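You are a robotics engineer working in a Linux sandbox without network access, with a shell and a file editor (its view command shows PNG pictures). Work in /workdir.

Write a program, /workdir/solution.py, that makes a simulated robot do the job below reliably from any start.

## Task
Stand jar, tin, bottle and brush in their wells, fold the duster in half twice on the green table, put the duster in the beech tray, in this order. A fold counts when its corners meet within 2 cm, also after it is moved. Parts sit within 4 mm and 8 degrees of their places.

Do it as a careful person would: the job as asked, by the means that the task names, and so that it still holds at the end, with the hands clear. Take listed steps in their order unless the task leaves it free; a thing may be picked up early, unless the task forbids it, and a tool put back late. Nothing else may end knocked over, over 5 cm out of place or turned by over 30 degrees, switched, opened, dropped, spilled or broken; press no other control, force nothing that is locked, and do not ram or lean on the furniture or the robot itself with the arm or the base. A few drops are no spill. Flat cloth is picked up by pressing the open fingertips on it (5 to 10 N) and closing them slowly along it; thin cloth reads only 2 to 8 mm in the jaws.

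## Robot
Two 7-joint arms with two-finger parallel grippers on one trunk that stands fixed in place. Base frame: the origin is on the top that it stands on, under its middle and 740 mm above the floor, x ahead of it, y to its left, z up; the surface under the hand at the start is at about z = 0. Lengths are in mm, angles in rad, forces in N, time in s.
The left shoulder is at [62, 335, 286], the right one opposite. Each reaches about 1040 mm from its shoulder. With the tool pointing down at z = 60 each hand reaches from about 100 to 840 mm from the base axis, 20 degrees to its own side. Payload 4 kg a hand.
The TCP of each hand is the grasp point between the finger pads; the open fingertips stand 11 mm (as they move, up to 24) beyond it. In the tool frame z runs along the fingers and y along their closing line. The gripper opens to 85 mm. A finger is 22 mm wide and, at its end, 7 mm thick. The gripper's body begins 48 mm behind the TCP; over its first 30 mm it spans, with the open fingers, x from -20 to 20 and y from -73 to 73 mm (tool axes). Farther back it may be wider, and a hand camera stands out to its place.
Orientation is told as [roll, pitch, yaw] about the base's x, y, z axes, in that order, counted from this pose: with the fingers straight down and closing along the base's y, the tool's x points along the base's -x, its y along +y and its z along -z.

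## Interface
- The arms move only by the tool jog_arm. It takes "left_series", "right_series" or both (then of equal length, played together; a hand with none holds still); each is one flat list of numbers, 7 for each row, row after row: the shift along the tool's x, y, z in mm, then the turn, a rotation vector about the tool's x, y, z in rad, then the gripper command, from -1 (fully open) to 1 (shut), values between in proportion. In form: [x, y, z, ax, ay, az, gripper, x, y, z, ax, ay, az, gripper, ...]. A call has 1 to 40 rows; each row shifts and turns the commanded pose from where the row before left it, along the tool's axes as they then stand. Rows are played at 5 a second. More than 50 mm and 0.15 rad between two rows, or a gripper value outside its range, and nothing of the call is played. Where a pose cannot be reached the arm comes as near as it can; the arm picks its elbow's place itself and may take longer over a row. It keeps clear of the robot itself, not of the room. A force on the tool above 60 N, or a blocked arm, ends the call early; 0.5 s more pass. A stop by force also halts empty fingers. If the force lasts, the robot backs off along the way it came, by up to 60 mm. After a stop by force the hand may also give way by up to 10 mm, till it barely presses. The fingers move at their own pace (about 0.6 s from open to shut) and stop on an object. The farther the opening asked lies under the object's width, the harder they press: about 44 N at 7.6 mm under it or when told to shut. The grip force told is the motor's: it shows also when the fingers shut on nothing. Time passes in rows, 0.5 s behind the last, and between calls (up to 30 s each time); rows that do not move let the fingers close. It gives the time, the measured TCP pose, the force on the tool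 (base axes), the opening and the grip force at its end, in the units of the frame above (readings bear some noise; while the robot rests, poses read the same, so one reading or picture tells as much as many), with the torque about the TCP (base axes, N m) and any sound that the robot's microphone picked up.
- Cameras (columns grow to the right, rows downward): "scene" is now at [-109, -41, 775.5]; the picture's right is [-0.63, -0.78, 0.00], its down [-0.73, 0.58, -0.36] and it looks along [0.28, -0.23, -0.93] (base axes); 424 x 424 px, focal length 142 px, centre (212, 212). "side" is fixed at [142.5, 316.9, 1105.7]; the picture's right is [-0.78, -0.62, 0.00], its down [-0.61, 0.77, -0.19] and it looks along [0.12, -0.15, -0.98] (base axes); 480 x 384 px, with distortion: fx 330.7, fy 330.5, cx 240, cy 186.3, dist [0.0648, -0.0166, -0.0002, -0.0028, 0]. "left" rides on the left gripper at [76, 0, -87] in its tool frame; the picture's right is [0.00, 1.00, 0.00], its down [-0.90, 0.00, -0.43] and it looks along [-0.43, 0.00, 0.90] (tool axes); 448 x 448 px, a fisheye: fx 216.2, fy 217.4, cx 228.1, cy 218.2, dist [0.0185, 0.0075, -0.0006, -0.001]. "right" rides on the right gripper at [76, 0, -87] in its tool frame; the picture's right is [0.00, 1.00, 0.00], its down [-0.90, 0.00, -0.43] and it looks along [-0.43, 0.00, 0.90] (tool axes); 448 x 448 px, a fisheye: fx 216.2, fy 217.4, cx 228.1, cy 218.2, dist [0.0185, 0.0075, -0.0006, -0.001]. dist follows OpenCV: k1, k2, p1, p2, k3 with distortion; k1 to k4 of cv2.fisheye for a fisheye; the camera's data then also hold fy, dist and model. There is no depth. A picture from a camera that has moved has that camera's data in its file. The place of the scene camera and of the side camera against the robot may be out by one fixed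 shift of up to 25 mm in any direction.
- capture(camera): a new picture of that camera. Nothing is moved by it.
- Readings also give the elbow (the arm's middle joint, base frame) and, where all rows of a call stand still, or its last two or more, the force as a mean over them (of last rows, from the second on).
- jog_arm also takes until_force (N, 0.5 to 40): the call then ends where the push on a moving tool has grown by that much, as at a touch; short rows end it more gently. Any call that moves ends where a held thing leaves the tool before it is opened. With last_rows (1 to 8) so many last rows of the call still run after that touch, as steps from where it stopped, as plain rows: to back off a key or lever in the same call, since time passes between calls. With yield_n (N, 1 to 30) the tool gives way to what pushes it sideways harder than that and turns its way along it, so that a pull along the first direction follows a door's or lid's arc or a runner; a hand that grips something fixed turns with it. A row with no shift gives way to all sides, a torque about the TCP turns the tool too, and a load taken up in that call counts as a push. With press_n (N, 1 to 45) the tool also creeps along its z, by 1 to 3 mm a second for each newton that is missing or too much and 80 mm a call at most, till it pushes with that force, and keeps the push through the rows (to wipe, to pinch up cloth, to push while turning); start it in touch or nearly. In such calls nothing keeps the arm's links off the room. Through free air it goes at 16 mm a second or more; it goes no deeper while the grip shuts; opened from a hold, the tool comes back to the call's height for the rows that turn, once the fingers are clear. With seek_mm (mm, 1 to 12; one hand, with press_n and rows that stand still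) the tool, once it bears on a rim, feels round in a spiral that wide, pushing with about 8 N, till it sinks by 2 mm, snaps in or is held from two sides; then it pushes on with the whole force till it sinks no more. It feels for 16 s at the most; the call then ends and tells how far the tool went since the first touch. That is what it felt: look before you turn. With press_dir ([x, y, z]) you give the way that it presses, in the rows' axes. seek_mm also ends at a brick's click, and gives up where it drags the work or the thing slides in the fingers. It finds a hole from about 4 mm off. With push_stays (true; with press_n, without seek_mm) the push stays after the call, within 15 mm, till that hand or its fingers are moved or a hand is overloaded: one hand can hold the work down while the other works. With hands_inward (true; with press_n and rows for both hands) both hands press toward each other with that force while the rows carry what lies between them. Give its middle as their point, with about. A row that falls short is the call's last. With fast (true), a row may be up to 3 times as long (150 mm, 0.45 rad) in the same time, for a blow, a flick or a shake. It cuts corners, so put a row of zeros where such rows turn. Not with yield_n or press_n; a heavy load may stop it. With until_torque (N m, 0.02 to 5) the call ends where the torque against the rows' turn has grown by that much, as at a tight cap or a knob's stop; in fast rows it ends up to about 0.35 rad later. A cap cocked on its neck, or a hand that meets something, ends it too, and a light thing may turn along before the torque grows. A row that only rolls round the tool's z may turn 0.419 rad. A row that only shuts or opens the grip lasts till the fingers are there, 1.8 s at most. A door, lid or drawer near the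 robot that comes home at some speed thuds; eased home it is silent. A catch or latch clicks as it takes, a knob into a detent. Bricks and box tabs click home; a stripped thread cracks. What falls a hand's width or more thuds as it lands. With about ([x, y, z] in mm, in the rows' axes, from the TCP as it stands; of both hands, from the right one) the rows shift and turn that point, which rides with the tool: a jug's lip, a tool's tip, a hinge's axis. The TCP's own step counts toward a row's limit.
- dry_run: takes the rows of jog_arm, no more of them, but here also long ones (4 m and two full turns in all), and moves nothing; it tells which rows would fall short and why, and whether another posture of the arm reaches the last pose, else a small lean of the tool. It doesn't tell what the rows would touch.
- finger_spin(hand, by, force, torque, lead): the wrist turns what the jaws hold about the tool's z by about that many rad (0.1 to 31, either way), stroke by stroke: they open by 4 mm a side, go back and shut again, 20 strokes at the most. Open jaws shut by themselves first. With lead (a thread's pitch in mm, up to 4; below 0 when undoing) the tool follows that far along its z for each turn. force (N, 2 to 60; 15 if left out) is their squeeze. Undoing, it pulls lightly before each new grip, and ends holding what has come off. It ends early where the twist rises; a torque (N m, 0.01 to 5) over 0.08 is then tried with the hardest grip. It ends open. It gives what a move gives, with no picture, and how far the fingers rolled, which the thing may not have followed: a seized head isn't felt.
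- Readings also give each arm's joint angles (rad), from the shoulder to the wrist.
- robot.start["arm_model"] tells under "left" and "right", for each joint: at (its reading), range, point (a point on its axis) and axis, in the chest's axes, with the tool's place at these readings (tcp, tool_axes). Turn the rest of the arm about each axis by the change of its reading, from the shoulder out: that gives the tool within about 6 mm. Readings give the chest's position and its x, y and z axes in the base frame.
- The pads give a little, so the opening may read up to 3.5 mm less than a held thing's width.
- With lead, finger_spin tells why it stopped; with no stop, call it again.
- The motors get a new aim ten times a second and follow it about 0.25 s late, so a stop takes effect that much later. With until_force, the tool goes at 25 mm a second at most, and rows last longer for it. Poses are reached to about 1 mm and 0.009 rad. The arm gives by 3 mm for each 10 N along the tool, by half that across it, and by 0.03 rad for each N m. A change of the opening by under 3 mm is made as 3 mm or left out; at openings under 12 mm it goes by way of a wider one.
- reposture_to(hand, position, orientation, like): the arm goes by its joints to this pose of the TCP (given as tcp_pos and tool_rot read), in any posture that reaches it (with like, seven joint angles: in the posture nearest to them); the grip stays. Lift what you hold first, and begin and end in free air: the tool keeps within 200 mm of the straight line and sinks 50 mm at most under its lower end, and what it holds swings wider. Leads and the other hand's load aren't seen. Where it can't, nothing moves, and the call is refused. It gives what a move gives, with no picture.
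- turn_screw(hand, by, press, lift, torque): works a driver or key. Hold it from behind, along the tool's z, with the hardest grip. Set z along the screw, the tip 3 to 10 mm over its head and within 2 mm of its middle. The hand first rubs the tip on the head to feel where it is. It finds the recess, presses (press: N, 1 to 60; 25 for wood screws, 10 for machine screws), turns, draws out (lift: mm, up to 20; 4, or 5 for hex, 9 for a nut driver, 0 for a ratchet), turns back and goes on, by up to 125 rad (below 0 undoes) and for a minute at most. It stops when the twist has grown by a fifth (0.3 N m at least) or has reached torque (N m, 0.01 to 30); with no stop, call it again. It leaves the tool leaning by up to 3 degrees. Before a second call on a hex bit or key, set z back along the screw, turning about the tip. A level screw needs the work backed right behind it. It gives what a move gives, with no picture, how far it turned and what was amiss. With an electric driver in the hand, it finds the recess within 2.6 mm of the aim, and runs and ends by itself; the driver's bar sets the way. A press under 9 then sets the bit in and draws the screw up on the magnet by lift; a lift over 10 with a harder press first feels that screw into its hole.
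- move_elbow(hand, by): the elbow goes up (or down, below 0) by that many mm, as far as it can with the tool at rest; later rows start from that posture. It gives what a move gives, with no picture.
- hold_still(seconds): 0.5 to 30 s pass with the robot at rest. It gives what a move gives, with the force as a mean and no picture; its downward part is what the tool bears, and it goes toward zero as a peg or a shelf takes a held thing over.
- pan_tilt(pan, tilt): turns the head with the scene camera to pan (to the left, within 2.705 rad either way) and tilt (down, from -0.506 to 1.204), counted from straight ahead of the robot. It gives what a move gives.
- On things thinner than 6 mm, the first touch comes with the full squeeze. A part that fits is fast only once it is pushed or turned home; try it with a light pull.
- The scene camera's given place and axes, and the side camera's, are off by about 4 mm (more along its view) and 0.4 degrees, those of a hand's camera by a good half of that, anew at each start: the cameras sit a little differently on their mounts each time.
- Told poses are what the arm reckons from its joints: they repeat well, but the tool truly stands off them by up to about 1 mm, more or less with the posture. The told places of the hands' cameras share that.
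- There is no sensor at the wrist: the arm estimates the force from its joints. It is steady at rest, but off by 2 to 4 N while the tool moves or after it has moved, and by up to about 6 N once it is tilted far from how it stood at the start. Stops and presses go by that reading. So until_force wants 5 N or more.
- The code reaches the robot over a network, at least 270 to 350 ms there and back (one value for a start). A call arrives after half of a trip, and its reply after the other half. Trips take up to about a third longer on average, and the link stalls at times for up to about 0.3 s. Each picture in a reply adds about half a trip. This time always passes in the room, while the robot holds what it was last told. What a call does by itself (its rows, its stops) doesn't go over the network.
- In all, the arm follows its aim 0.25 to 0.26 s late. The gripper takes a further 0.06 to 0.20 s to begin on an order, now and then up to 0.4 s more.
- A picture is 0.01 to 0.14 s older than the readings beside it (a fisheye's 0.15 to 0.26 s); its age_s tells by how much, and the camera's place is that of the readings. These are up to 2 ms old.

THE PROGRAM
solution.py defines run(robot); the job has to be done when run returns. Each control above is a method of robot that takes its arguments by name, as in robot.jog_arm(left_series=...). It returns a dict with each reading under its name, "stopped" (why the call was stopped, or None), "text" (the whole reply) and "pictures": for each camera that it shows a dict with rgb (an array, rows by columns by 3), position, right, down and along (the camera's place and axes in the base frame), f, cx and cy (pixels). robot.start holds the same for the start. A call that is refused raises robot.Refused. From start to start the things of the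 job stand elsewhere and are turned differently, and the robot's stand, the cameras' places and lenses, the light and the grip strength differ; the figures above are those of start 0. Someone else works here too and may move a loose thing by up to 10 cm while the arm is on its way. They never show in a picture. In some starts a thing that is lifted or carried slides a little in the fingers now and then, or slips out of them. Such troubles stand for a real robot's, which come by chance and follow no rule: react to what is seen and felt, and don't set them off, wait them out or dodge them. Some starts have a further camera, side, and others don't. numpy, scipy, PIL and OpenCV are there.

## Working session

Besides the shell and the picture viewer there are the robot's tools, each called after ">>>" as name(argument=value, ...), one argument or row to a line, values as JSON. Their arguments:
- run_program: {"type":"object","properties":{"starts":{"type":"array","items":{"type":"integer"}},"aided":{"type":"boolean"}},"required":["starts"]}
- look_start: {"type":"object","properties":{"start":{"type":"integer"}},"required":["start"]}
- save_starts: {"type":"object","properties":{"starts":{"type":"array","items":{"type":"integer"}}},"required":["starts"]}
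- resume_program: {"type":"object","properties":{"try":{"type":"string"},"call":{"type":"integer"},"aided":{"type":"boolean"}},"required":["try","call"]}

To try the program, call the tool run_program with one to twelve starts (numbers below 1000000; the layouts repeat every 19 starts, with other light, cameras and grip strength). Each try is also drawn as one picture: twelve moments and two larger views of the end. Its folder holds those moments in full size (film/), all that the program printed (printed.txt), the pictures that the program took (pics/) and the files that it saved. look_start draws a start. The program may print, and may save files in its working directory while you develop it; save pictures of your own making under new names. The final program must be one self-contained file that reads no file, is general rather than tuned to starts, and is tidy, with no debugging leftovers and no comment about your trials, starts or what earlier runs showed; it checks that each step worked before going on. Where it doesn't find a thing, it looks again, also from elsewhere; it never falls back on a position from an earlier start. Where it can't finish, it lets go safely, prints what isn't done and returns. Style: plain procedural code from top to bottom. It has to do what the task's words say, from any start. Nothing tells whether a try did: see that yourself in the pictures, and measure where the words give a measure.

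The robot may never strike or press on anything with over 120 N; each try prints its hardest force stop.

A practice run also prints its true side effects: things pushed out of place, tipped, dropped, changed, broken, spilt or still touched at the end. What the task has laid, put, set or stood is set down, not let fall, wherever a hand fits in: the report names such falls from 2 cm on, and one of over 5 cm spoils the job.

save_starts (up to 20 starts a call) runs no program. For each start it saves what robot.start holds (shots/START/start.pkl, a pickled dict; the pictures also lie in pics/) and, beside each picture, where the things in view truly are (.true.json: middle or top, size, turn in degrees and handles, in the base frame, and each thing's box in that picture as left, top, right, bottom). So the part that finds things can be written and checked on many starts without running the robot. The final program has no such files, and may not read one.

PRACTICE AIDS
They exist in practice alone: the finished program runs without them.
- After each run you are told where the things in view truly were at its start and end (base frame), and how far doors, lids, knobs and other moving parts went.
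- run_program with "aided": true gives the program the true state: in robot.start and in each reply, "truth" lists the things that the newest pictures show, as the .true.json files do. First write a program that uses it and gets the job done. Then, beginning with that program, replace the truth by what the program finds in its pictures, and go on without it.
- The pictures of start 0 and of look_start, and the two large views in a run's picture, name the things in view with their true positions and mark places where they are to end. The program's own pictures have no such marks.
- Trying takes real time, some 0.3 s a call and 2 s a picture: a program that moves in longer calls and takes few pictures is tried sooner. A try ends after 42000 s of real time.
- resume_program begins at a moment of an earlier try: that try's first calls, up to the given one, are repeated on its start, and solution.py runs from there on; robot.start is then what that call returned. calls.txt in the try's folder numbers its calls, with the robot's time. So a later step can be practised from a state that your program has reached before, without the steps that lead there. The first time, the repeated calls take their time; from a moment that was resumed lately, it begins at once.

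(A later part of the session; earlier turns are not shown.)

```bash
cd /workdir; cat dev/harness.py dev/xf.py dev/xc.py dev/x40.py dev/x34.py; sed -n 272,280p src/h_duster_moves.py
```

```text
# ================= development harness
import time, pickle, traceback
class Spy:
    def __init__(s,robot):
        s.r=robot; s.start=robot.start; s.Refused=robot.Refused; s.n=0; s.truth=robot.start.get('truth'); s.k=0; s.quiet=False; s.t0=time.time()
    def __getattr__(s,name):
        f=getattr(s.r,name)
        def g(**k):
            r=f(**k); s.n+=1
            if r.get('truth'): s.truth=r['truth']
            odd=[l for l in r['text'].split('\n') if not l.startswith(('left_','right_','chest','head','time','left joints','right joints','truth'))and l.strip() and 'as much as was asked' not in l and 'sank and bears' not in l]
            if name=='capture':
                s.k+=1
                if not s.quiet: print(f'   [{s.n}] picture v{s.k:03d} {k["camera"]}')
                pickle.dump(dict(picture=r['pictures'][k['camera']],camera=k['camera'],truth=r.get('truth'),readings={a:b for a,b in arm['readings'].items() if a not in('pictures','truth')},
                                 scene={a:b for a,b in scene.items() if 'views' not in a}),open(f'v{s.k:03d}.pkl','wb'))
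            elif odd and name!='dry_run': print(f'   [{s.n}] {name} t={r.get("time_s")}',[o[:200] for o in odd])
            return r
        return g
def truth(name):
    T=arm['robot'].truth; T=T['things'] if isinstance(T,dict) else T
    for t in T:
        if name in t['name'] and 'centre' in t: return t
def show(h):
    r=arm['readings']; print('   ',h,r[h+'_tcp_pos'],r[h+'_tool_rot'],'F',r[h+'_contact_force'],'open',r[h+'_opening'],'ff',r[h+'_finger_force'],r[h+'_joint angles'],'elbow off',round(float(norm(elbow_and_wrist(h,pose_of(h))[0]-r[h+'_elbow']))))
def clock(tag=''): print(f'   == {tag} call {arm["robot"].n} sim {arm["readings"]["time_s"]} wall {time.time()-arm["robot"].t0:.0f}')

import builtins
_log=open('log.txt','w')
def print(*a,**k):
    """everything goes to log.txt; only marked lines to the console"""
    builtins.print(*a,file=_log,flush=True)
    if a and isinstance(a[0],str) and a[0].startswith(('TROUBLE','Not ','!')): builtins.print(*a)
def resume(robot,run,k):
    """take up the scene of an earlier run's k-th picture"""
    spy=Spy(robot); arm['robot']=spy; note(robot.start)
    scene.update(pickle.load(open(f'/workdir/runs/{run}/v{k:03d}.pkl','rb'))['scene'])
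    for h in HANDS: arm[h,'opening'],arm[h,'load'],arm[h,'missed']=opening_of(h),NO_LOAD,[]
    return spy
def true_corners():
    t=truth('duster') if arm['robot'].truth else None
    return None if t is None else np.array(t['own_corners'])
def report(sight):
    C=true_corners(); k=arm['robot'].k
    print(f'sight v{k:03d} t={arm["readings"]["time_s"]:.0f} area {sight["area"]:.2f} whole {sight["whole"]}',[(round(c[0],2),c[1][:2].round().tolist()) for c in sight['crosses']])
    if C is not None: print('   true',C.round().tolist(),truth('duster')['lies_open'],'gaps',[round(float(norm(C[i]-C[j]))) for i in range(4) for j in range(i)])
    cv2.imwrite(f's{k:03d}.png',draw_sight(sight,C))
def draw_sight(sight,C=None):
    P=sight['points']; im=sample(sight['view']['rgb'],project(sight['view'],P)).clip(0,255).astype(np.uint8)[::-1,::-1,::-1].copy()
    px=lambda p:tuple(int(round(v)) for v in ((P[-1,-1]-p)[1::-1]/2))
    for p in sight['outline'][::3]: im[px(p)[::-1]]=(0,255,255)
    for k,t in enumerate(sight['traces'][:3]):
        if len(t)>20: cv2.polylines(im,[np.array([px(p) for p in t])],False,((0,160,0),(0,140,255),(0,0,0))[k],1); cv2.putText(im,str(4*len(t)-4),px(t[len(t)//2]),0,.35,(0,255,255))
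    for s,p,arms in sight['crosses']:
        for a in arms: cv2.line(im,px(p),px(p+a*16),(0,0,255),1)
        cv2.putText(im,f'{s:.1f}',px(p-arms.sum(0)*25),0,.35,(255,255,255))
    for q in (C if C is not None else []): cv2.circle(im,px(q),2,(255,0,255),-1)
    return im
# end of shared
def closeup(point,name,hands=HANDS,slant=0.0,side=None,dist=140,half=45):
    v=look_at(point,dist,list(hands),slant=slant,side=side); c=project(v,point); r=half*v['f']/norm(point-v['position'])
    g=np.stack(np.meshgrid(np.linspace(-r,r,300),np.linspace(-r,r,300)),-1)+c
    im=bgr8(sample(v['rgb'],g))
    C=true_corners()
    for q in (C if C is not None else []): cv2.circle(im,tuple(int(x) for x in (project(v,q)-c+r)/r*150),2,(255,0,255),-1)
    cv2.putText(im,name,(2,12),0,.45,(255,255,255)); arm.setdefault('crops',[]).append(im); save_crops(); return v
def bgr8(im): return np.clip(im,0,255).astype(np.uint8)[...,::-1].copy()
def save_crops(n=5):
    ims=list(arm['crops'])
    while len(ims)%n: ims.append(ims[0]*0)
    cv2.imwrite('/workdir/out/crops.png' if False else 'crops.png',np.vstack([np.hstack(ims[k:k+n]) for k in range(0,len(ims),n)]))

import json
def gaps():
    C=true_corners(); return [] if C is None else [round(float(norm(C[i]-C[j]))) for i in range(4) for j in range(i)]
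def shot(tag,cam,point,half=170,n=5):
    v=capture(cam); c=project(v,point); r=half*v['f']/norm(point-v['position'])
    g=np.stack(np.meshgrid(np.linspace(-r,r,300),np.linspace(-r,r,300)),-1)
    flip=-1 if v['axes'][2,1]>0 else 1
    im=bgr8(sample(v['rgb'],flip*g+c))
    cv2.putText(im,tag,(2,12),0,.45,(0,255,255)); arm.setdefault('crops',[]).append(im); save_crops(n)
def rel(tag,way,look=True):
    if look: capture('scene')
    C=true_corners(); m=C.mean(0); a=across(way)
    print('!',tag,' '.join(f'({(c-m)@way:.0f},{(c-m)@a:.0f},z{c[2]:.0f})' for c in C),[opening_of(h) for h in HANDS])
def plain(x):
    if isinstance(x,dict): return {k:plain(v) for k,v in x.items() if k not in('paths','take','path','lines')}
    return np.round(x,3).tolist() if isinstance(x,(np.ndarray,np.floating)) else x
OUT=[]; CAP=1300
class Enough(BaseException): pass
def record(stage,sight,m,smoothed=False):
    if stage==0 and arm['readings']['time_s']>CAP: raise Enough
    C=true_corners(); p=arm.get('plan') or {}
    d=dict(stage=stage,v=arm['robot'].k,call=arm['robot'].n,t=arm['readings']['time_s'],area=sight['area'],smoothed=smoothed,C=None if C is None else C.tolist(),m=plain(m),plan=plain(p),lifted=arm.get('lifted'),shut=arm.get('shut'),tray=bool(ground(sight['box'][0])==TRAY_FLOOR))
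    if 'paths' in p: d['leans']=[lean_of(p['paths'][h][1][-1]).round(2).tolist() for h in HANDS]; d['swing']=float(wrap(angle_of(p['lines'][-1])-angle_of(p['lines'][0]))); d['takeleans']=[lean_of(p['take'][h][1]).round(2).tolist() for h in HANDS]
    open('rec.jsonl','a').write(json.dumps(d,default=float)+'\n')
    g=gaps()
    if g and stage!=0: OUT.append(f'F{d["t"]:.0f}' if stage=='flat' else ('x' if m is None else 'h' if 'fold' in m else 't' if d['tray'] else 'q')+str(sorted(g)[1] if stage==1 else max(g)))
def held(tag,hand,way):
    if arm['robot'].truth:
        capture('scene'); C=true_corners()
        if C is not None:
            C=C-tips_of(pose_of(hand)); a=across(way)
            print(tag,' '.join(f'({c@way:.0f},{c@a:.0f},{c[2]:.0f})' for c in C),opening_of(hand))
def trace(tag,w):
    capture('scene'); C=true_corners(); m=np.mean([tips_of(pose_of(h)) for h in HANDS],0); a=across(w)
    print('!',tag,f'z{m[2]:.0f}',' '.join(f'({(c-m)@w:.0f},{(c-m)@a:.0f},z{c[2]:.0f})' for c in C),[opening_of(h) for h in HANDS])
def set_curve(style,stations):
    global LAY_CURVE
    st=np.array(stations,float); style['run']=-st[0,0]; LAY_CURVE=np.c_[st[:,0]/st[0,0],st[:,1]/style['hang']]
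def traced_lay(plan,marks=(),pace=22,pics=True):
    def stations(first,last,span):
        slack=plan["lines"][first:last]*(plan["span"]-span)/2
        return {h:(p[0][first:last]-SIDE[h]*slack,p[1][first:last]) for h,p in plan["paths"].items()}
    w=plan['way']; n=len(plan['lines']); mid=lambda:np.mean([tips_of(pose_of(h)) for h in HANDS],0)
    pinch(plan["take"],plan["opening"],plan.get('depth',1.0),plan.get('pace',7.5)); span=min(span_of(plan["take"]),plan["span"])
    carry(stations(0,1,span),plan["step"]); span=plan['span'] if span>plan['span']-5 else span
    w0=across(plan['lines'][0])*np.sign(across(plan['lines'][-1])@w); trace('top',w0)
    if pics: shot('top','left',mid()-UP*70,130,4); shot('top','right',mid()-UP*70,130,4)
    carry(stations(1,6,span),plan["step"]); last=6
    for k in list(marks)+[n-5]:
        if 5+k>last: carry(stations(last,5+k,span),pace); last=5+k
        trace(f'st{k}',w)
    expect_duster(plan["middle"]); let_go(HANDS,plan["release"],w*max(plan["lead"],0)); s=look_at_duster(240.,6.)
    C=true_corners(); m=C.mean(0); a=across(w); print('! end',' '.join(f'({(c-m)@w:.0f},{(c-m)@a:.0f},z{c[2]:.0f})' for c in C),max(gaps()))
    closeup(s['box'][0],'end',dist=250,half=130); closeup(m,'corner',dist=150,half=50,slant=.7,side=angle_of(m-s['box'][0])); save_crops(4)
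    return s
def half_state(robot):
    t=robot.start['time_s']
    for f in __import__('glob').glob('/workdir/runs/*/rec.jsonl'):
        for l in open(f):
            r=json.loads(l)
            if abs(r['t']-t)<.8 and r['C'] and r['stage']==1: run,v=f.split('/')[3],r['v']
    spy=resume(robot,run,v); spy.quiet=True
    s=look_at_duster(320.,4.); return s,half_of(s)
def diag(tag,out,origin=None,look=False):
    if look: capture('scene')
    C=true_corners(); m=C.mean(0)*[1,1,0] if origin is None else origin*[1,1,0]; a=across(out)
    print('!',tag,' '.join(f'({(c-m)@out:.0f},{(c-m)@a:.0f},z{c[2]:.0f})' for c in C),max(gaps()))
def settle(s,curve,lean=0.,depth=3.,width=84.,release=50.,marks=(),inset=0.,top=200.,lead=.3,pace=20):
    q=quarter_of(s); out=q['closed'] if q else arm['out']; arm['out']=out
    p=straddle_point(s,out)-out*inset
    c,hand,spin,take=min(straddling(p,out),key=lambda o:o[0]+norm(lean_of(o[3][1])))
    pinch({hand:take},width,depth,4.); f=angle_of(out)+spin
    up=np.array([(-15,60),(-60,120),(-110,top-25),(curve[0][0],top)],float)
    carry({hand:holding(hand,at_height(p+out*up[:,:1],up[:,1]),f,out*lean*np.array([.4,.8,1,1])[:,None])},20); diag(f'air {arm["lifted"]}',out,tips_of(pose_of(hand)),True); shot('air',hand,tips_of(pose_of(hand))-UP*70-out*40,130,4)
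    st=np.array(curve,float); path=holding(hand,at_height(p+out*st[:,:1],st[:,1]),f,out*np.linspace(lean,max(lean,lead),len(st))[:,None]); last=0
    for k in [*marks,len(st)]:
        carry({hand:(path[0][last:k],path[1][last:k])},pace); last=k
        if k<len(st): diag(f' st{k}',out,tips_of(pose_of(hand)),True)
    expect_duster(p-out*90); let_go([hand],release,out*max(lean,lead)*1.2); s=look_at_duster(240.,6.); diag(f'settled {s["area"]:.2f}',out)
    m=s['box'][0]; crop(s['view'],m,130,'end'); return s
def crop(v,m,half,tag):
    st=half/150; P=grid(m,half,st,5)[:300,:300]; im=bgr8(sample(v['rgb'],project(v,P))[::-1,::-1]); C=true_corners()
    for q in C: cv2.circle(im,tuple(int(x) for x in (P[-1,-1]-q)[1::-1]/st),2,(255,0,255),-1)
    cv2.putText(im,tag,(2,12),0,.45,(255,255,255)); arm.setdefault('crops',[]).append(im); save_crops(4)
def fold2(half):
    set_curve(SECOND_FOLD,[(-250,180),(-235,150),(-170,122),(-120,100),(-65,55),(-20,20),(0,11)])
    plan=plan_second_fold(half); lift_and_lay(plan); s=look_at_duster(240.,6.); q=quarter_of(s); diag('folded',q['closed']); crop(s['view'],s['box'][0],130,'folded'); return s
def rel2(tag,hand,way):
    capture('scene'); C=true_corners()-tips_of(pose_of(hand)); a=across(way)
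    print('!',tag,' '.join(f'({c@way:.0f},{c@a:.0f},{c[2]:.0f})' for c in C),opening_of(hand))
def frame(robot,run='062_start11',k=6):
    spy=resume(robot,run,k); spy.quiet=True
    s=look_at_duster(240.,8.); q=quarter_of(s); C=true_corners(); m=s['box'][0]
    lay=np.array([-.5,-.87,0]); sp=-min(q['ways'],key=lambda w:w@lay); F=-max(q['ways'],key=lambda w:w@lay)
    return s,q,m,sp,F
def edge_carry(edge,out,inner,width,length,diag=False,tilt=.1,depth=-1.8,lead=.3,release=24.,land=0.,n=4):
    hand='left'; tray,angle=scene["solids"]["tray"][0][:2]; hang=length-inner*.6; point=edge-out*(inner-width/2); half=length/2
    st=np.array([(-half-80,hang+45),(-half-35,hang+28),(-half-8+land,hang+8),(-half+25+land,hang-14),(-half*.15,.55*hang),(half*.4,.24*hang),(half+6-inner*.7,18)])
    opts=[]
    for spin,way in itertools.product((-np.pi/2,np.pi/2),heading(angle+(np.arange(4)+.5*diag)*np.pi/2)):
        take=pinching(hand,point,angle_of(out)+spin,tilt*out); tips=at_height(tray+way*st[:,:1],st[:,1]); L=way*np.linspace(0,lead,len(tips))[:,None]
        path=holding(hand,tips,angle_of(way)+spin,L)
        opts.append((solo_cost(hand,take)+np.max(strain(hand,path))+.03*np.max(wrap(facing_of(path[1])-angle_of(tips-SHOULDER[hand]))**2)+2*norm(lean_of(path[1][-1])-L[-1])**2,take,path,way))
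    c,take,path,way=min(opts,key=lambda o:o[0])
    pinch({hand:take},width,depth); rel2(f'lifted {arm["shut"]}',hand,out); shot('lifted',hand,edge,70,n)
    body=edge-out*length*.6; height=hang+120; shares=np.array([0,.2,.5,.8,1]); start=tips_of(pose_of(hand))
    carry({hand:holding(hand,at_height(start+(body-start)*shares[:,None],np.linspace(start[2],height,5)),facing_of(pose_of(hand)[1]))},20); rel2('air',hand,out)
    above=holding(hand,at_height(tips_of(path)[0],height),facing_of(path[1][0]))
    travel(hand,above,lowest=min(above[0][2],pose_of(hand)[0][2]),step=30); rel2('there',hand,way); shot('there',hand,tips_of(pose_of(hand))-UP*70,120,n)
    carry({hand:path},20); rel2('laid',hand,way); shot('laid',hand,tray,120,n)
    expect_duster(tray); let_go([hand],release,way*lead*1.3); s=look_at_duster(240.,8.); rel2('end',hand,way); print('!',gaps()); closeup(tray,'end',dist=250,half=130); save_crops(n)
def trail_test(q,turns,h,L,n=4,logs=(),inner=40.,width=56.,spin=None,step=15.):
    "turns: list of (length, heading change) for the tips' path"
    hand='left'; d=q['closed']; tray,angle=scene["solids"]["tray"][0][:2]; hang=221-inner
    T=q['corner']-d*221; a=angle_of(d); P=[(T,a)]
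    for length,da in turns:
        m=max(1,round(max(length/20,abs(da)/.12)))
        for i in range(m): T=T+heading(a+da/m/2)*length/m; a+=da/m; P.append((T,a))
    way=max(heading(angle+(np.arange(4)+.5)*np.pi/2),key=lambda w:w@heading(a)); print('! end tips',T.round(),(tray-way*105).round(),round(math.degrees(a)),round(math.degrees(angle_of(way))))
    Ts=np.array([p[0] for p in P]); As=np.array([p[1] for p in P]); tips=at_height(Ts+heading(As)*L,h)
    if spin is None: spin=min((-np.pi/2,np.pi/2),key=lambda s:np.abs(wrap(As+s-angle_of(tips-SHOULDER[hand]))).max())
    take=pinching(hand,q['corner']-d*(inner-width/2),angle_of(d)+spin,.1*d)
    pinch({hand:take},width,-1.8); rel2(f'lifted {arm["shut"]}',hand,d)
    path=holding(hand,tips,As+spin); last=0
    for k in [int(f*len(P)) for f in logs]+[len(P)]:
        carry({hand:(path[0][last:k],path[1][last:k])},step); last=k; rel2(f'at {k}',hand,heading(As[k-1])); shot(f'{k}',hand,tips[k-1]*[1,1,.3]-heading(As[k-1])*50,140,n)
    end=at_height(tray+way*(118-inner),18); s=np.array([.35,.7,1]); z=np.array([.72,.38,0])
    ends=at_height(tips[-1]+(end-tips[-1])*s[:,None],18+(h-18)*z)
    carry({hand:holding(hand,ends,angle_of(way)+spin,way*.3*s[:,None])},step); rel2('laid',hand,way); shot('laid',hand,tray,130,n)
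    expect_duster(tray); let_go([hand],24.,way*.4); s=look_at_duster(240.,8.); print('!',gaps()); closeup(tray,'end',dist=250,half=130); save_crops(n)
def scoop(hand,edge,out,inner,width,spin,tilt0,tilt1,press,share=1.0):
    "inner finger stays (share=1) at `inner` from the edge; the outer one sweeps in on the table"
    def pose(o,h):
        t=tilt0+(tilt1-tilt0)*(1-o/width); axes=tool_axes(angle_of(out)+spin,out*t)
        mid=edge-out*inner+out*(o/2*share+width/2*(1-share))
        return tip_pose(at_height(mid,h+(o/2+7*(t>0))*abs(math.sin(t))),axes,o)
    approach({hand:pose(width,90)},width); move(hand,pose(width,25)); f0=arm['readings'][hand+'_contact_force'][2]
    jog({hand:[pose(width,-press)]*3},pressing=True); print('! press',arm['readings'][hand+'_contact_force'][2],f0,round(pose_of(hand)[0][2]-pose(width,0)[0][2],1))
    os=[*np.arange(width,0,-5.),0.,0.,0.]; k=len(os)*2//3
    for part in (os[:k],os[k:]):
        jog({hand:[pose(o,-press) for o in part]},{hand:part},pressing=True); print('! press',opening_of(hand),arm['readings'][hand+'_contact_force'][2],round(pose_of(hand)[0][2]-pose(opening_of(hand),0)[0][2],1))
        shot('closing',hand,edge-out*inner/2,60,4)
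    arm['shut']=[opening_of(hand)]
    jog({hand:[pose(0.,h) for h in (3,8,25)]})
def carry_test(edge,out,inner,length,diag,grab,lead=.3,release=24.,land=0.,n=4,side=0.,spins=(-np.pi/2,np.pi/2)):
    hand='left'; tray,angle=scene["solids"]["tray"][0][:2]; hang=length-inner*.8; half=length/2
    st=np.array([(-half-80,hang+45),(-half-35,hang+28),(-half-8+land,hang+8),(-half+25+land,hang-14),(-half*.15,.55*hang),(half*.3,.24*hang),(half-6-inner*.85,18)])
    opts=[]
    for spin,way in itertools.product(spins,heading(angle+(np.arange(4)+.5*diag)*np.pi/2)):
        take=pinching(hand,edge,angle_of(out)+spin); tips=at_height(tray+way*st[:,:1]+across(way)*side,st[:,1]); L=way*np.linspace(0,lead,len(tips))[:,None]
        path=holding(hand,tips,angle_of(way)+spin,L)
        opts.append((solo_cost(hand,take)+np.max(strain(hand,path))+.03*np.max(wrap(facing_of(path[1])-angle_of(tips-SHOULDER[hand]))**2)+2*norm(lean_of(path[1][-1])-L[-1])**2,spin,path,way))
    c,spin,path,way=min(opts,key=lambda o:o[0])
    grab(spin); rel2(f'lifted {arm["shut"]}',hand,out); shot('lifted',hand,edge,70,n)
    body=edge-out*length*.7; height=hang+120; shares=np.array([0,.2,.5,.8,1]); start=tips_of(pose_of(hand))
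    carry({hand:holding(hand,at_height(start+(body-start)*shares[:,None],np.linspace(start[2],height,5)),facing_of(pose_of(hand)[1]))},20); rel2('air',hand,out); shot('air',hand,tips_of(pose_of(hand))-UP*70,120,n)
    above=holding(hand,at_height(tips_of(path)[0],height),facing_of(path[1][0]))
    travel(hand,above,lowest=min(above[0][2],pose_of(hand)[0][2]),step=30); rel2('there',hand,way); shot('there',hand,tips_of(pose_of(hand))-UP*70,120,n)
    carry({hand:path},20); rel2('laid',hand,way); shot('laid',hand,tray,120,n)
    expect_duster(tray); let_go([hand],release,way*lead*1.3); s=look_at_duster(240.,8.); rel2('end',hand,way); print('!',gaps()); closeup(tray,'end',dist=250,half=130); save_crops(n)
def straddle(hand,mid,facing,width,press,lean=np.zeros(3),rate=4.):
    def pose(o,h): return over(tip_pose(at_height(mid),tool_axes(facing,lean)),h,o)
    approach({hand:pose(width,90)},width); move(hand,pose(width,25))
    jog({hand:[pose(width,-press)]*3},pressing=True); print('! press',arm['readings'][hand+'_contact_force'][2],round(pose_of(hand)[0][2]-pose(width,0)[0][2],1)); shot('down',hand,mid,70,4)
    os=[*np.arange(width,0,-rate),0.,0.,0.]; k=len(os)//2
    for part in (os[:k],os[k:]):
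        jog({hand:[pose(o,-press) for o in part]},{hand:part},pressing=True); print('! press',opening_of(hand),arm['readings'][hand+'_contact_force'][2],round(pose_of(hand)[0][2]-pose(opening_of(hand),0)[0][2],1))
    shot('closed',hand,mid,70,4)
    arm['shut']=[opening_of(hand)]
    jog({hand:[pose(0.,h) for h in (3,8,25)]})
def run(robot):
    spy=Spy(robot); spy.quiet=True
    try:
        begin(spy); stand_in_wells(); OUT.append(f'I{arm["readings"]["time_s"]:.0f}')
        for h in HANDS: calibrate(h)
        clock('items'); fold_and_stow()
    except Trouble as t: print('TROUBLE',t)
    except Enough: OUT.append('cap')
    except Exception: print('TROUBLE',traceback.format_exc()[-600:])
    print('!',' '.join(OUT))
def run(robot):
    s,half=half_state(robot); s=fold2(half)
    A=[(-190,190),(-170,160),(-110,130),(-60,85),(-20,35),(0,16)]
    s=settle(s,A,0.); s=settle(s,A,.5); s=settle(s,A,0.); s=settle(s,A,.5)
                               lines * SIDE[hand] * (apart + 0.1 * (span < 170)) + lead) for hand, spin in zip(HANDS, spins)}
        hem = (middles - UP * hang)[:, :5, None] + lines[:, :5, None] * np.linspace(-0.5, 0.5, 7)[:, None] * style["width"]
        total = (take_cost + costs + 1.5 * pair_cost(paths).max(-1) + 0.1 * np.abs(swings)
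                 + sum(np.sum((lean_of(path[1][:, -1]) - lead[:, -1]) * ways, -1) ** 2 for path in paths.values())
                 + np.max(tight(things_gap(hem, ("duster", "board", "tray")), 0, 25) + tight(feet_gap(hem).min(-1), -10, 30), -1))
        index = np.argmin(total)
        if total[index] < best["cost"]:
            best = dict(style, cost=total[index], take=poses, middle=ends[index] - ways[index] * hang / 2, way=ways[index],
                        lines=lines[index], paths={hand: (path[0][index], path[1][index]) for hand, path in paths.items()})
```

```bash
cd /workdir; cat src/f_items.py; ls runs | tail -15; ls runs/069_start7
```

```text
# ---------------------------------------------------------------- jar, tin, bottle and brush

UPRIGHT = turn(np.arange(24)[:, None] * np.pi / 12 * UP)


def look_at_holder(hand, spin=None):
    """Look straight down on the holder and fit it. Gives the view, the middle of its top and its angle."""
    for _ in range(3):
        middle = at_height(scene["solids"]["holder"][0][0], HOLDER_TOP)
        view = look_at(middle, 240, [hand], spin=spin)
        contrast, found, angle = fit_holder(view, rise=True)
        print("holder", round(contrast, 2), (found - middle).round(1))  # DEBUG
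        if contrast > 0.9 and abs(found[2] - HOLDER_TOP) < 12:
            move_holder(found, angle)
            return view, found, angle
        find_holder([view], middle, 270)
    raise Trouble("the holder cannot be made out")


def calibrate(hand):
    """Find how the hand's camera sits on its mount, from two opposite views of the holder."""
    if (hand, "mount") in scene:
        return
    looks = [look_at_holder(hand, spin) for spin in (-1.4, 1.4)]
    terms = [np.c_[view["tool"], -np.eye(3, 2)] for view, _, _ in looks] + [0.05 * np.eye(3, 5)]
    targets = [UP * HOLDER_TOP - found for _, found, _ in looks] + [np.zeros(3)]
    solution = np.linalg.lstsq(np.concatenate(terms), np.concatenate(targets), rcond=None)[0]
    print("mount", hand, solution.round(1))  # DEBUG
    if norm(solution[:3]) > 12:
        raise Trouble("the two views of the holder do not agree")
    scene[hand, "mount"] = solution[:3]
    move_holder(solution[3:], looks[0][2] + wrap(looks[1][2] - looks[0][2]) / 2)


def item_hull(name, grip):
    """Points round the thing in the tool's frame, when it is held with this grip."""
    points = [circle_edges(UP * z, UP, RADIUS[name])[::3, 0] for z in (0, HEIGHT[name] / 2, HEIGHT[name])]
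    return (np.concatenate(points) - grip[0]) @ grip[1]


def lying_frames(axes, sign):
    """The frames of a lying thing: x up or down, z toward its top."""
    return np.stack([sign * UP + 0 * axes, sign * np.cross(axes, UP), axes], -1)


def grips_of(name, leans):
    """Ways to take the thing as it is: the tool's pose in the thing's own frame, the frames it may count in, a cost."""
    axis, radius = scene[name][1], RADIUS[name]
    if axis[2] > 0.5:
        return [(tip_pose(UP * (27 + 11 * abs(pitch)), tool_axes(0.0, (pitch, 0, 0)), 2 * radius), UPRIGHT, 2 * abs(pitch))
                for pitch in (0.0, -0.2, 0.2, -0.4, 0.4)]
    return [(tip_pose(np.array([-sign * (radius - spare - 11 * math.sin(abs(lean))), 0, 0.43 * HEIGHT[name]]),
                      tool_axes(0.0, (sign * (np.pi / 2 - lean), 0, 0)), 2 * radius),
             lying_frames(axis[None], sign), 0.3 * abs(lean - np.mean(leans)) + (spare - 3) / 10)
            for sign in (-1, 1) for lean in leans for spare in (3, 8, 11) if spare + 5 * abs(lean) < radius]


def grip_pose(foot, frames, grip):
    return foot + frames @ grip[0], frames @ grip[1]


def grip_cost(hand, name, poses, opening):
    """How hard it is to stand at these poses round the thing with the fingers this far open."""
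    points = in_base(poses, hand_hull(opening))
    spin = wrap(facing_of(poses[1]) - angle_of(poses[0] - SHOULDER[hand]))
    return (pose_cost(hand, poses) + tight(things_gap(points, (name, "board", "holder")), 3, 16) + 0.02 * spin ** 2
            + tight(things_gap(points, set(scene["solids"]) - {"board", "holder"}), 0.5, 3)
            + tight(points[..., 16:, 2].min(-1), 5, 15))


def free_spots(name):
    """Places on the felt with room round them, from which a hand can take the thing on to its well."""
    spots = grid(scene[name][0], 400, 40).reshape(-1, 3)
    spots = spots[(things_gap(spots[:, None], (name,)) > 80) & (ground(spots) == 0)
                  & (box_distance(spots, scene["table"]) < -90) & (feet_gap(spots) > 110)]
    costs = []
    for hand in HANDS:
        ends = np.concatenate([spots, well_of(name)[None]]) + UP * 50
        cost = pose_cost(hand, (ends, tool_axes(angle_of(ends - SHOULDER[hand]))))
        costs.append(cost[:-1] + cost[-1])
    costs = np.min(costs, 0) + norm(spots - scene[name][0]) / 1500
    return [(spots[index], costs[index]) for index in np.argsort(costs)[:25]]


def plan_move(name, hands, goals, lying=False):
    """The easiest way to take the thing and stand or lay it on one of the goals (place, cost)."""
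    best = {"cost": np.inf}
    for hand in hands:
        for grip, frames, extra in grips_of(name, np.arange(-0.4, 0.41, 0.2) if lying else np.arange(0.4, 1.11, 0.1)):
            takes = grip_pose(scene[name][0], frames, grip)
            take_costs = grip_cost(hand, name, takes, 2 * RADIUS[name] + 22) + extra + 0.1 * ((hand, "mount") not in scene)
            take = np.argmin(take_costs)
            for place, place_cost in goals:
                if take_costs[take] + place_cost >= best["cost"]:
                    break
                foot, ends = place, UPRIGHT
                if lying:
                    axis = across(unit(at_height(place - SHOULDER[hand]))) * SIDE[hand]
                    foot, ends = lying_foot(name, place, axis), lying_frames(axis[None], frames[0, 2, 0])
                put_costs = grip_cost(hand, name, grip_pose(foot, ends, grip), 2 * RADIUS[name] + 14)
                if take_costs[take] + place_cost + put_costs.min() < best["cost"]:
                    best = dict(cost=take_costs[take] + place_cost + put_costs.min(), hand=hand, grip=grip, foot=foot,
                                take=(takes[0][take], takes[1][take]), frame=ends[np.argmin(put_costs)])
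    return best


def well_cost(name):
    """How hard the standing thing's well is to get at, with the best hand and grip."""
    return min(extra + grip_cost(hand, name, grip_pose(well_of(name), frames, grip), 2 * RADIUS[name] + 14).min()
               for hand in HANDS for grip, frames, extra in grips_of(name, ()))


def plan_for(name, hands=HANDS):
    """Into the well if that can be done; else upright onto the felt; else laid so that it can be set upright next."""
    standing = scene[name][1][2] > 0.5
    plans = [dict(plan_move(name, hands, [(well_of(name), 0.0)]), to_well=True)] if standing else []
    if not standing or plans[0]["cost"] > 1:
        detour = 1 + well_cost(name) if standing else 0
        plans.append(plan_move(name, hands, [(spot, cost + detour) for spot, cost in free_spots(name)]))
    if not standing and plans[0]["cost"] > 1.2:
        plans.append(plan_move(name, hands, [(spot, cost + 1) for spot, cost in free_spots(name)], lying=True))
    return min(plans, key=lambda option: option["cost"])


def nudge_item(name, hand):
    """Push a lying thing along its axis, with shut fingers, until there is room round it."""
    foot, axis = scene[name]
    middle, options = foot + axis * HEIGHT[name] / 2, []
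    for way, aside, length in itertools.product((axis, -axis), (-5, 0, 5), range(30, 181, 15)):
        first = at_height(middle - way * (HEIGHT[name] / 2 + 18) + across(way) * aside, BOARD_TOP + 4)
        tips = first + way * np.linspace(0, length + 18, 10)[:, None]
        end = middle + way * (length + np.linspace(-0.5, 0.5, 5)[:, None] * HEIGHT[name])
        room = min(things_gap(at_height(end, HOLDER_TOP / 2), (name,)), feet_gap(end).min() - 60, -box_distance(end, scene["table"]).max())
        for quarter in range(4):
            poses = tip_pose(tips, tool_axes(np.full(len(tips), angle_of(way) + quarter * np.pi / 2)), 8.0)
            cost = grip_cost(hand, name, poses, 8.0).max() + tight(room - RADIUS[name], 15, 30) + length / 300 + abs(aside) / 50
            options.append((cost, list(zip(*poses))))
    cost, poses = min(options, key=lambda option: option[0])
    print("nudge", name, round(cost, 2), poses[0][0].round(), poses[-1][0].round())  # DEBUG
    if cost > 4 or axis[2] > 0.5:
        raise Trouble(f"no hand can get at the {name}")
    go(hand, shifted(poses[0], UP * 90), opening=8.0)
    if move(hand, poses[0], until_force=8):
        move(hand, poses[-1], until_force=8)
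    move(hand, shifted(pose_of(hand), UP * 110))
    scene["surveyed"] = False


def look_at_item(name, hand):
    """Look straight down on the thing and note exactly where it is."""
    foot, axis = scene[name]
    middle = foot + axis * HEIGHT[name] / 2
    view = look_at(at_height(middle, scene["solids"][name][1]), 210, [hand])
    score = find_item(name, scene[name, "views"] + [view], middle, 24)
    contrast, foot, axis = fit_item(name, view)
    print("top", name, round(score, 2), round(contrast, 2), (foot + axis * HEIGHT[name] / 2).round(1), axis.round(2))  # DEBUG
    if contrast < 0.4:
        raise Trouble(f"the {name} is not where it was")
    keep_item(name, foot, axis)


def pick_item(name, plan):
    """Take the thing, after a last look at it from between the fingers."""
    hand, take, width = plan["hand"], plan["take"], 2 * RADIUS[name]
    standing = scene[name][1][2] > 0.5
    go(hand, shifted(take, -take[1][:, 2] * (HEIGHT[name] - 10 if standing else 60)), opening=min(width + 36, 85.0))
    view = capture(hand)
    contrast, foot, axis = fit_item(name, view)
    score = item_scores(name, [view], foot[None], axis)[0]
    print("near", name, round(score, 2), round(contrast, 2), (foot - scene[name][0]).round(1))  # DEBUG
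    if contrast + score < (1.1 if standing else 0.7) or norm(np.cross(foot - scene[name][0], axis)) > 6.5:
        raise Trouble(f"the {name} is not where it was")
    if not move(hand, take, opening=width + 22, until_force=8):
        if norm(pose_of(hand)[0] - take[0]) > 7:
            raise Trouble(f"the fingers met something on their way to the {name}")
        move(hand, shifted(pose_of(hand), UP * 2))
    set_opening(hand, width - 8, 3)
    print("held", name, opening_of(hand), arm["readings"][hand + "_finger_force"])  # DEBUG
    if abs(opening_of(hand) - width + 1) > 4:
        raise Trouble(f"the {name} is not in the fingers")
    arm[hand, "load"] = item_hull(name, plan["grip"])
    del scene["solids"][name], scene[name]


def check_hold(name, hand):
    if opening_of(hand) < 2 * RADIUS[name] - 5.5:
        raise Trouble(f"the {name} has slipped out of the fingers")


def foot_height(plan):
    """How high the foot of the held thing is."""
    position, axes = pose_of(plan["hand"])
    return (position - axes @ plan["grip"][1].T @ plan["grip"][0])[2]


def release_item(name, hand, foot, axis):
    """Let go of the thing and rise clear of it."""
    set_opening(hand, 2 * RADIUS[name] + 14, 2)
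    arm[hand, "load"] = NO_LOAD
    keep_item(name, foot, axis)
    move(hand, shifted(pose_of(hand), UP * HEIGHT[name]))


def set_on_felt(name, plan):
    hand, put = plan["hand"], grip_pose(plan["foot"], plan["frame"], plan["grip"])
    go(hand, shifted(put, UP * 25), lowest=put[0][2] + 25)
    check_hold(name, hand)
    move(hand, shifted(put, -UP * 6), until_force=5)
    print("stood", round(foot_height(plan), 1))  # DEBUG
    release_item(name, hand, plan["foot"], plan["frame"][:, 2])


def stand_in_well(name, plan):
    """Lower the held thing into its well, feeling for the well if it meets the rim."""
    hand = plan["hand"]
    for attempt in range(4):
        if attempt:
            look_at_holder(hand)
        frames = turn(UP * scene["solids"]["holder"][0][1]) @ UPRIGHT
        puts = grip_pose(well_of(name), frames, plan["grip"])
        inward = unit(at_height(scene["solids"]["holder"][0][0] - well_of(name)))
        frame = frames[np.argmin(grip_cost(hand, name, puts, 2 * RADIUS[name] + 14) - 0.15 * frames[..., 0] @ inward)]
        over = shifted(grip_pose(well_of(name), frame, plan["grip"]), UP * 42)
        go(hand, over, lowest=over[0][2])
        check_hold(name, hand)
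        contrast, middle, _ = fit_holder(capture(hand), 4.0)
        shift = norm((middle - scene["solids"]["holder"][0][0])[:2])
        print("over", name, round(contrast, 2), (middle - scene["solids"]["holder"][0][0]).round(1))  # DEBUG
        if contrast < 0.6 or shift > 3:
            continue
        move(hand, shifted(over, -UP * 48), until_force=7)
        height = foot_height(plan)
        print("down", round(height, 1), arm["readings"][hand + "_contact_force"])  # DEBUG
        if height > HOLDER_TOP - 5:
            move(hand, *[pose_of(hand)] * 3, press_n=10, seek_mm=5, press_dir=(-UP @ pose_of(hand)[1]).tolist())
            print("seek", round(foot_height(plan), 1), arm["readings"][hand + "_contact_force"])  # DEBUG
        elif height > WELL_FLOOR + 2:
            move(hand, shifted(pose_of(hand), UP * (WELL_FLOOR - 4 - height)), until_force=10)
        check_hold(name, hand)
        if foot_height(plan) < max(HOLDER_TOP - 10, height - 12):
            release_item(name, hand, well_of(name), UP)
            return
        move(hand, over)
    raise Trouble(f"the {name} does not go into its well")


def check_well(name, hand):
    """Look whether the thing stands in its well."""
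    view = look_at_holder(hand)[0]
    contrast, foot, _ = fit_item(name, view)
    print("well", name, round(contrast, 2), (foot - well_of(name)).round(1))  # DEBUG
    if contrast < 0.4 or norm(foot - well_of(name)) > 6.5:
        del scene[name]
        raise Trouble(f"the {name} is not seen in its well")


def move_item(name):
    """Take the thing one step on: into its well, upright onto the felt, or out of a tight place."""
    hand = plan_for(name)["hand"]
    calibrate(hand)
    look_at_item(name, hand)
    plan = plan_for(name, [hand])
    print("plan", name, hand, round(plan["cost"], 2), plan.get("to_well"), lean_of(plan["take"][1]).round(2))  # DEBUG
    if plan["cost"] > 4:
        nudge_item(name, hand)
    elif plan.get("to_well"):
        pick_item(name, plan)
        stand_in_well(name, plan)
        check_well(name, hand)
    else:
        pick_item(name, plan)
        set_on_felt(name, plan)
        scene[name, "views"] = [look_at(scene["solids"][name][0][0], 280, [hand], slant=0.55)]


def free_hands():
    """Set down what the hands hold, open them and lift them clear."""
    for hand in HANDS:
        if arm[hand, "opening"] < 50 and opening_of(hand) > 0.5:
            if len(arm[hand, "load"]) and opening_of(hand) > arm[hand, "opening"] + 2.5:
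                points = in_base(pose_of(hand), np.concatenate([arm[hand, "load"], hand_hull(60)]))
                shifts = grid((0, 0), 160, 20).reshape(-1, 3)
                lowered = points - UP * points[:, 2].min() + shifts[:, None]
                clear = (things_gap(lowered) > 10) & (box_distance(lowered[:, 0], scene["table"]) < -50)
                move(hand, shifted(pose_of(hand), UP * max(0, 110 - points[:, 2].min())))
                move(hand, shifted(pose_of(hand), shifts[np.argmin(norm(shifts) + 1000 * ~clear)]))
            move(hand, shifted(pose_of(hand), -UP * max(pose_of(hand)[0][2] - 24, 0)), until_force=6)
        arm[hand, "load"] = NO_LOAD
        if arm[hand, "opening"] < 85:
            set_opening(hand, min(opening_of(hand) + 20, 85.0), 2)
        if pose_of(hand)[0][2] < 150:
            move(hand, (at_height(pose_of(hand)[0], 160), pose_of(hand)[1]))


def stand_in_wells():
    """Stand the four things in their wells, in their order."""
    failures = 0
    for _ in range(24):
        try:
            if not scene.get("surveyed"):
                survey()
                scene["surveyed"] = True
            waiting = [name for name in BANDS if not in_well(name)]
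            if not waiting:
                return
            move_item(waiting[0])
        except Trouble as trouble:
            failures, scene["surveyed"] = failures + 1, False
            print(f"Looking again: {trouble}.")
            free_hands()
            if failures > 8:
                break
    raise Trouble("not all four things could be stood in their wells")
069_start0
069_start1
069_start12
069_start13
069_start14
069_start2
069_start3
069_start4
069_start5
069_start6
069_start7
069_start9
070_start11
071_start0
072_start0
calls.txt
film.png
log.txt
printed.txt
solution.py
v001.pkl
v002.pkl
v003.pkl
v004.pkl
v005.pkl
v006.pkl
v007.pkl
v008.pkl
v009.pkl
v010.pkl
v011.pkl
v012.pkl
v013.pkl
v014.pkl
v015.pkl
v016.pkl
v017.pkl
v018.pkl
v019.pkl
v020.pkl
v021.pkl
v022.pkl
v023.pkl
v024.pkl
v025.pkl
v026.pkl
v027.pkl
v028.pkl
v029.pkl
v030.pkl
v031.pkl
v032.pkl
v033.pkl
v034.pkl
v035.pkl
v036.pkl
v037.pkl
v038.pkl
v039.pkl
v040.pkl
v041.pkl
v042.pkl
v043.pkl
v044.pkl
v045.pkl
v046.pkl
v047.pkl
v048.pkl
v049.pkl
v050.pkl
v051.pkl
v052.pkl
v053.pkl
v054.pkl
v055.pkl
v056.pkl
v057.pkl
v058.pkl
v059.pkl
v060.pkl
v061.pkl
v062.pkl
v063.pkl
v064.pkl
v065.pkl
v066.pkl
v067.pkl
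v068.pkl
v069.pkl
v070.pkl
v071.pkl
v072.pkl
v073.pkl
v074.pkl
v075.pkl
v076.pkl
v077.pkl
v078.pkl
v079.pkl
v080.pkl
v081.pkl
v082.pkl
v083.pkl
v084.pkl
v085.pkl
v086.pkl
v087.pkl
v088.pkl
```

```bash
cd /workdir; cat src/b_model.py; for r in 064 065 066 067 068; do for d in runs/${r}_*; do echo "== $d"; grep '^!' $d/log.txt | cut -c1-170 | head -14; done; done
```

```text
# ---------------------------------------------------------------- the arms' shape and reach

def elbow_and_wrist(hand, pose):
    """Where elbow and wrist stand at this pose when the elbow is up."""
    position, axes = pose
    wrist = position - HAND * axes[..., 2]
    span = np.clip(norm(wrist - SHOULDER[hand]), 150.0, UPPER_ARM + FOREARM - 0.1)[..., None]
    toward = unit(wrist - SHOULDER[hand])
    along = (UPPER_ARM ** 2 - FOREARM ** 2 + span ** 2) / (2 * span)
    upward = unit(UP - toward * toward[..., 2:])
    return SHOULDER[hand] + toward * along + upward * np.sqrt(np.maximum(UPPER_ARM ** 2 - along ** 2, 0)), wrist


def joint_angles(hand, pose):
    """The seven joint angles at this pose when the elbow is up."""
    elbow, wrist = elbow_and_wrist(hand, pose)
    bearing = angle_of(wrist - SHOULDER[hand])
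    outward = heading(bearing)
    upper, fore = elbow - SHOULDER[hand], unit(wrist - elbow)
    lift = np.arctan2(np.sum(upper * outward, -1), upper[..., 2])
    slope = np.arctan2(np.sum(fore * outward, -1), fore[..., 2]) % (2 * np.pi)
    frame = np.stack([np.cross(across(outward), fore), across(outward), fore], -2)
    local = frame @ (pose[1] * [-1, -1, 1])
    bend = np.arccos(np.clip(local[..., 2, 2], -1, 1))
    twist = np.arctan2(local[..., 1, 2], local[..., 0, 2])
    roll = np.arctan2(local[..., 2, 1], -local[..., 2, 0])
    back = np.abs(twist) > np.pi / 2
    twist, bend, roll = wrap(twist + np.pi * back), np.where(back, -bend, bend), wrap(roll + np.pi * back)
    side = SIDE[hand]
    return np.stack([-side * bearing, lift, 0 * lift, slope - lift, side * twist, bend, side * roll], -1)


def strain(hand, pose):
    """0 for a pose that the arm holds with ease, 1 and more for one that it should not try."""
    position, axes = pose
    elbow, wrist = elbow_and_wrist(hand, pose)
    span = norm(wrist - SHOULDER[hand])
    bearing = angle_of(wrist - SHOULDER[hand])
    bend = np.arccos(np.clip(np.sum(unit(wrist - elbow) * axes[..., 2], -1), -1, 1))
    spin = np.abs(wrap(facing_of(axes) - bearing))
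    limits = [(span - 670) / 52, (310 - span) / 52, (bend - 1.65) / 0.3, (spin - 2.2) / 0.55,
              (np.abs(bearing) - 2.0) / 0.5, (200 - norm((wrist - SHOULDER[hand])[..., :2])) / 70,
              (160 - norm((position - SHOULDER[hand])[..., :2])) / 45]
    return np.maximum(np.max(limits, axis=0), 0) ** 2


def lean_of(axes):
    """The level vector along which the wrist leans, as long as the lean's angle."""
    back = -axes[..., 2]
    return unit(at_height(back)) * np.arccos(np.clip(back[..., 2:], -1, 1))


def facing_of(axes):
    """The angle toward which the camera would stand if the tool did not lean."""
    back, x = -axes[..., 2], axes[..., 0]
    return angle_of(x - back * x[..., 2:] / (1 + back[..., 2:]))


def arm_balls(hand, pose):
    """Balls that cover the arm at this pose: their middles and radii."""
    position, axes = pose
    elbow, wrist = elbow_and_wrist(hand, pose)
    shoulder = SHOULDER[hand] + 0 * wrist
    links = [shoulder - UP * z for z in (240, 160, 80)]
    links += [shoulder + (elbow - shoulder) * s for s in np.linspace(0, 1, 6)]
    links += [elbow + (wrist - elbow) * s for s in (0.25, 0.5, 0.75, 1)]
    parts = np.array([[0, 0, -245, 46], [0, 0, -180, 42], [0, 0, -120, 40], [80, 0, -101, 22], [62, 25, -155, 26],
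                      [62, -25, -155, 26], [-40, 0, -101, 24], [0, 44, -62, 28], [0, -44, -62, 28], [0, 0, 0, 24]], float)
    middles = np.concatenate([np.stack(links, -2), in_base(pose, parts[:, :3])], -2)
    return middles, np.concatenate([np.full(len(links), 50.0), parts[:, 3]])


def in_base(pose, points):
    """Points of the tool's frame in the base frame."""
    return pose[0][..., None, :] + points @ np.swapaxes(pose[1], -1, -2)


def distances(these, those):
    """The distance of each of these points from each of those."""
    squares = np.sum(these ** 2, -1)[..., :, None] + np.sum(those ** 2, -1)[..., None, :]
    return np.sqrt(np.maximum(squares - 2 * these @ np.swapaxes(those, -1, -2), 0))


def ball_gaps(hand, pose, other_pose):
    """The gap between each ball of this arm and each ball of the other one."""
    mine, my_radii = arm_balls(hand, pose)
    theirs, their_radii = arm_balls(OTHER[hand], other_pose)
    return distances(mine, theirs) - my_radii[:, None] - their_radii


def arm_gap(hand, pose, other_pose):
    """The least gap between this arm and the other one."""
    return ball_gaps(hand, pose, other_pose).min((-1, -2))


def room_gap(hand, pose):
    """The least gap between the arm and the mast, its own foot, or the room beyond the table's back and ends."""
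    middles, radii = arm_balls(hand, pose)
    middle, angle, length, width = scene["table"]
    front = -across(heading(angle))
    gaps = [np.min(distances(middles, MAST[:, :3]) - MAST[:, 3], -1) - radii,
            (middles - middle) @ front + width / 2 + 30 - radii,
            length / 2 + 280 - np.abs((middles - middle) @ heading(angle)) - radii]
    own = norm((middles[..., 13:, :] - SHOULDER[hand])[..., :2]) - 50 - radii[13:]
    return np.minimum(np.min(gaps, axis=(0, -1)), np.min(own, -1))


def feet_gap(points):
    """The level distance of points from the feet of the arms and of the mast."""
    return np.min([norm((points - foot)[..., :2]) - 55 for foot in (*SHOULDER.values(), MAST[0, :3], MAST[3, :3])], 0)


def hand_hull(opening):
    """Points all over the outside of the hand, in the tool's frame; the fingertips come first."""
    half, tip = opening / 2, tip_length(opening)
    outline = [(half, tip, 11), (half + 7, tip, 11), (half + 8, tip - 18, 11), (half + 13, tip - 35, 14),
               (half + 30, tip - 45, 17), (half / 2 + 52, -52, 17), (72, -78, 17), (half, tip - 35, 17),
               (20, -48, 20), (0, -48, 20), (38, -105, 20)]
    points = [(x * a, y * b, z) for y, z, x in outline for a in (-1, 1) for b in (-1, 1)]
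    parts = [(65, 12, -84), (98, 12, -96), (88, 12, -120), (55, 16, -82), (-56, 18, -82), (-56, 18, -121),
             (82, 46, -138), (82, 46, -172), (40, 46, -138)]
    points += [(x, y * b, z) for x, y, z in parts for b in (-1, 0, 1)]
    points += [(46 * math.cos(a), 46 * math.sin(a), z) for a in np.arange(8) * np.pi / 4 for z in (-150, -200, -250)]
    return np.array(points, float)


def things_gap(points, leave_out=()):
    """The least gap between these points and the things on the table."""
    gap = np.full(points.shape[:-1], 300.0)
    for name, (box, height) in scene["solids"].items():
        if name not in leave_out:
            level, above = box_distance(points, box), points[..., 2] - height
            if name == "tray":
                level = np.maximum(level, -5 - level)
            outside = np.hypot(np.maximum(level, 0), np.maximum(above, 0))
            gap = np.minimum(gap, outside + np.minimum(np.maximum(level, above), 0))
    return gap.min(-1)


def tight(gap, least, ample):
    """0 for an ample gap, 1 and more for one that is too small."""
    return np.maximum((ample - gap) / (ample - least), 0) ** 2


def missed_cost(hand, pose):
    """A cost for poses like those that the arm has failed to reach."""
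    return sum(3 * np.exp(-(norm(pose[0] - position) / 70) ** 2 - 2 * np.sum((pose[1] - axes) ** 2, (-1, -2)))
               for position, axes in arm.get((hand, "missed"), []))


def pose_cost(hand, pose):
    """How hard a pose is for one arm while the other is parked; from 1 on it should not be tried."""
    return (strain(hand, pose) + tight(room_gap(hand, pose), 15, 60) + missed_cost(hand, pose)
            + tight(arm_gap(hand, pose, scene["park"][OTHER[hand]]), 25, 80))
== runs/064_start11
! lifted [8.7] (-132,79,-26) (-141,67,-26) (-142,73,-18) (-125,72,-16) 8.7
! air (7,50,-157) (58,-6,-245) (-43,1,-241) (-4,49,-134) 8.7
! there (23,54,-154) (64,6,-251) (-38,7,-242) (10,59,-129) 8.4
! laid (-144,59,12) (-154,10,-6) (-230,4,-16) (-132,54,10) 8.4
! end (-141,107,-99) (-152,58,-117) (-227,52,-127) (-132,102,-102) 85.1
! [53, 105, 76, 11, 51, 111]
== runs/065_start11
! lifted [3.0] (38,-7,-22) (1,8,1) (2,3,15) (2,-3,45) 3.0
! air (105,-44,-219) (1,8,1) (1,2,14) (-1,-2,44) 3.0
! there (83,-42,-230) (1,9,0) (1,5,14) (0,-1,44) 3.0
! laid (-26,-76,-12) (1,10,0) (5,4,13) (12,-4,42) 3.0
! end (35,-152,-122) (93,-63,-124) (107,-76,-124) (106,-87,-115) 84.7
! [107, 105, 19, 97, 28, 14]
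== runs/066_start11
! end tips [321. 706.   0.] [327. 720.   0.] -313 47
! lifted [4.2] (-178,5,-26) (-176,-9,-26) (-181,-6,-20) (-170,-1,-11) 3.4
! at 1 (-86,6,-115) (-85,-9,-115) (-89,-5,-109) (-81,0,-106) 3.4
! at 18 (-73,-74,-114) (-59,-80,-114) (-65,-81,-108) (-66,-71,-104) 3.4
! at 31 (-75,-74,-113) (-61,-80,-113) (-67,-81,-107) (-68,-71,-103) 3.4
! at 49 (-106,-10,-113) (-99,-23,-113) (-105,-21,-107) (-99,-13,-103) 3.4
! at 57 (-83,-82,-113) (-70,-87,-113) (-70,-85,-106) (-71,-74,-98) 2.3
! at 62 (-48,-107,-113) (-34,-107,-113) (-36,-106,-106) (-39,-96,-97) 2.3
! laid (-47,-109,-113) (-33,-110,-113) (-34,-108,-106) (-37,-97,-97) 2.3
! [15, 14, 4, 14, 13, 10]
== runs/067_start11
! press 4.6 1.0 0.8
! press 12.5 8.0 1.3
! press 8.7 9.0 1.3
! lifted [8.7] (-123,-73,-25) (-112,-82,-25) (-118,-83,-19) (-116,-75,-8) 8.7
! air (-1,-40,-173) (-12,-62,-129) (-29,-53,-135) (-33,-42,-131) 8.7
! there (18,-18,-179) (-1,-51,-137) (-26,-60,-133) (-30,-43,-130) 4.9
! laid (-149,-34,12) (-125,-70,-12) (-119,-86,-7) (-125,-64,-2) 4.9
! end (-156,12,-99) (-133,-24,-123) (-128,-40,-117) (-132,-17,-113) 85.1
! [49, 62, 17, 41, 12, 23]
== runs/068_start11
! [(1, -9), (-1, 6), (4, 3), (-3, 0)]
! press 11.2 1.0
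! press 39.9 10.1 1.0
! press 4.2 9.7 0.4
! lifted [4.2] (5,1,17) (9,-1,17) (5,-1,20) (10,-1,22) 4.2
! air (7,1,18) (10,-1,18) (6,-1,21) (10,-1,23) 4.2
! there (12,2,11) (15,2,12) (15,1,14) (25,1,15) 3.4
! laid (8,1,14) (10,0,16) (9,-0,18) (19,-0,22) 3.4
! end (38,8,-115) (38,-2,-120) (42,-5,-113) (45,-8,-112) 85.1
! [10, 13, 9, 17, 12, 4]
```

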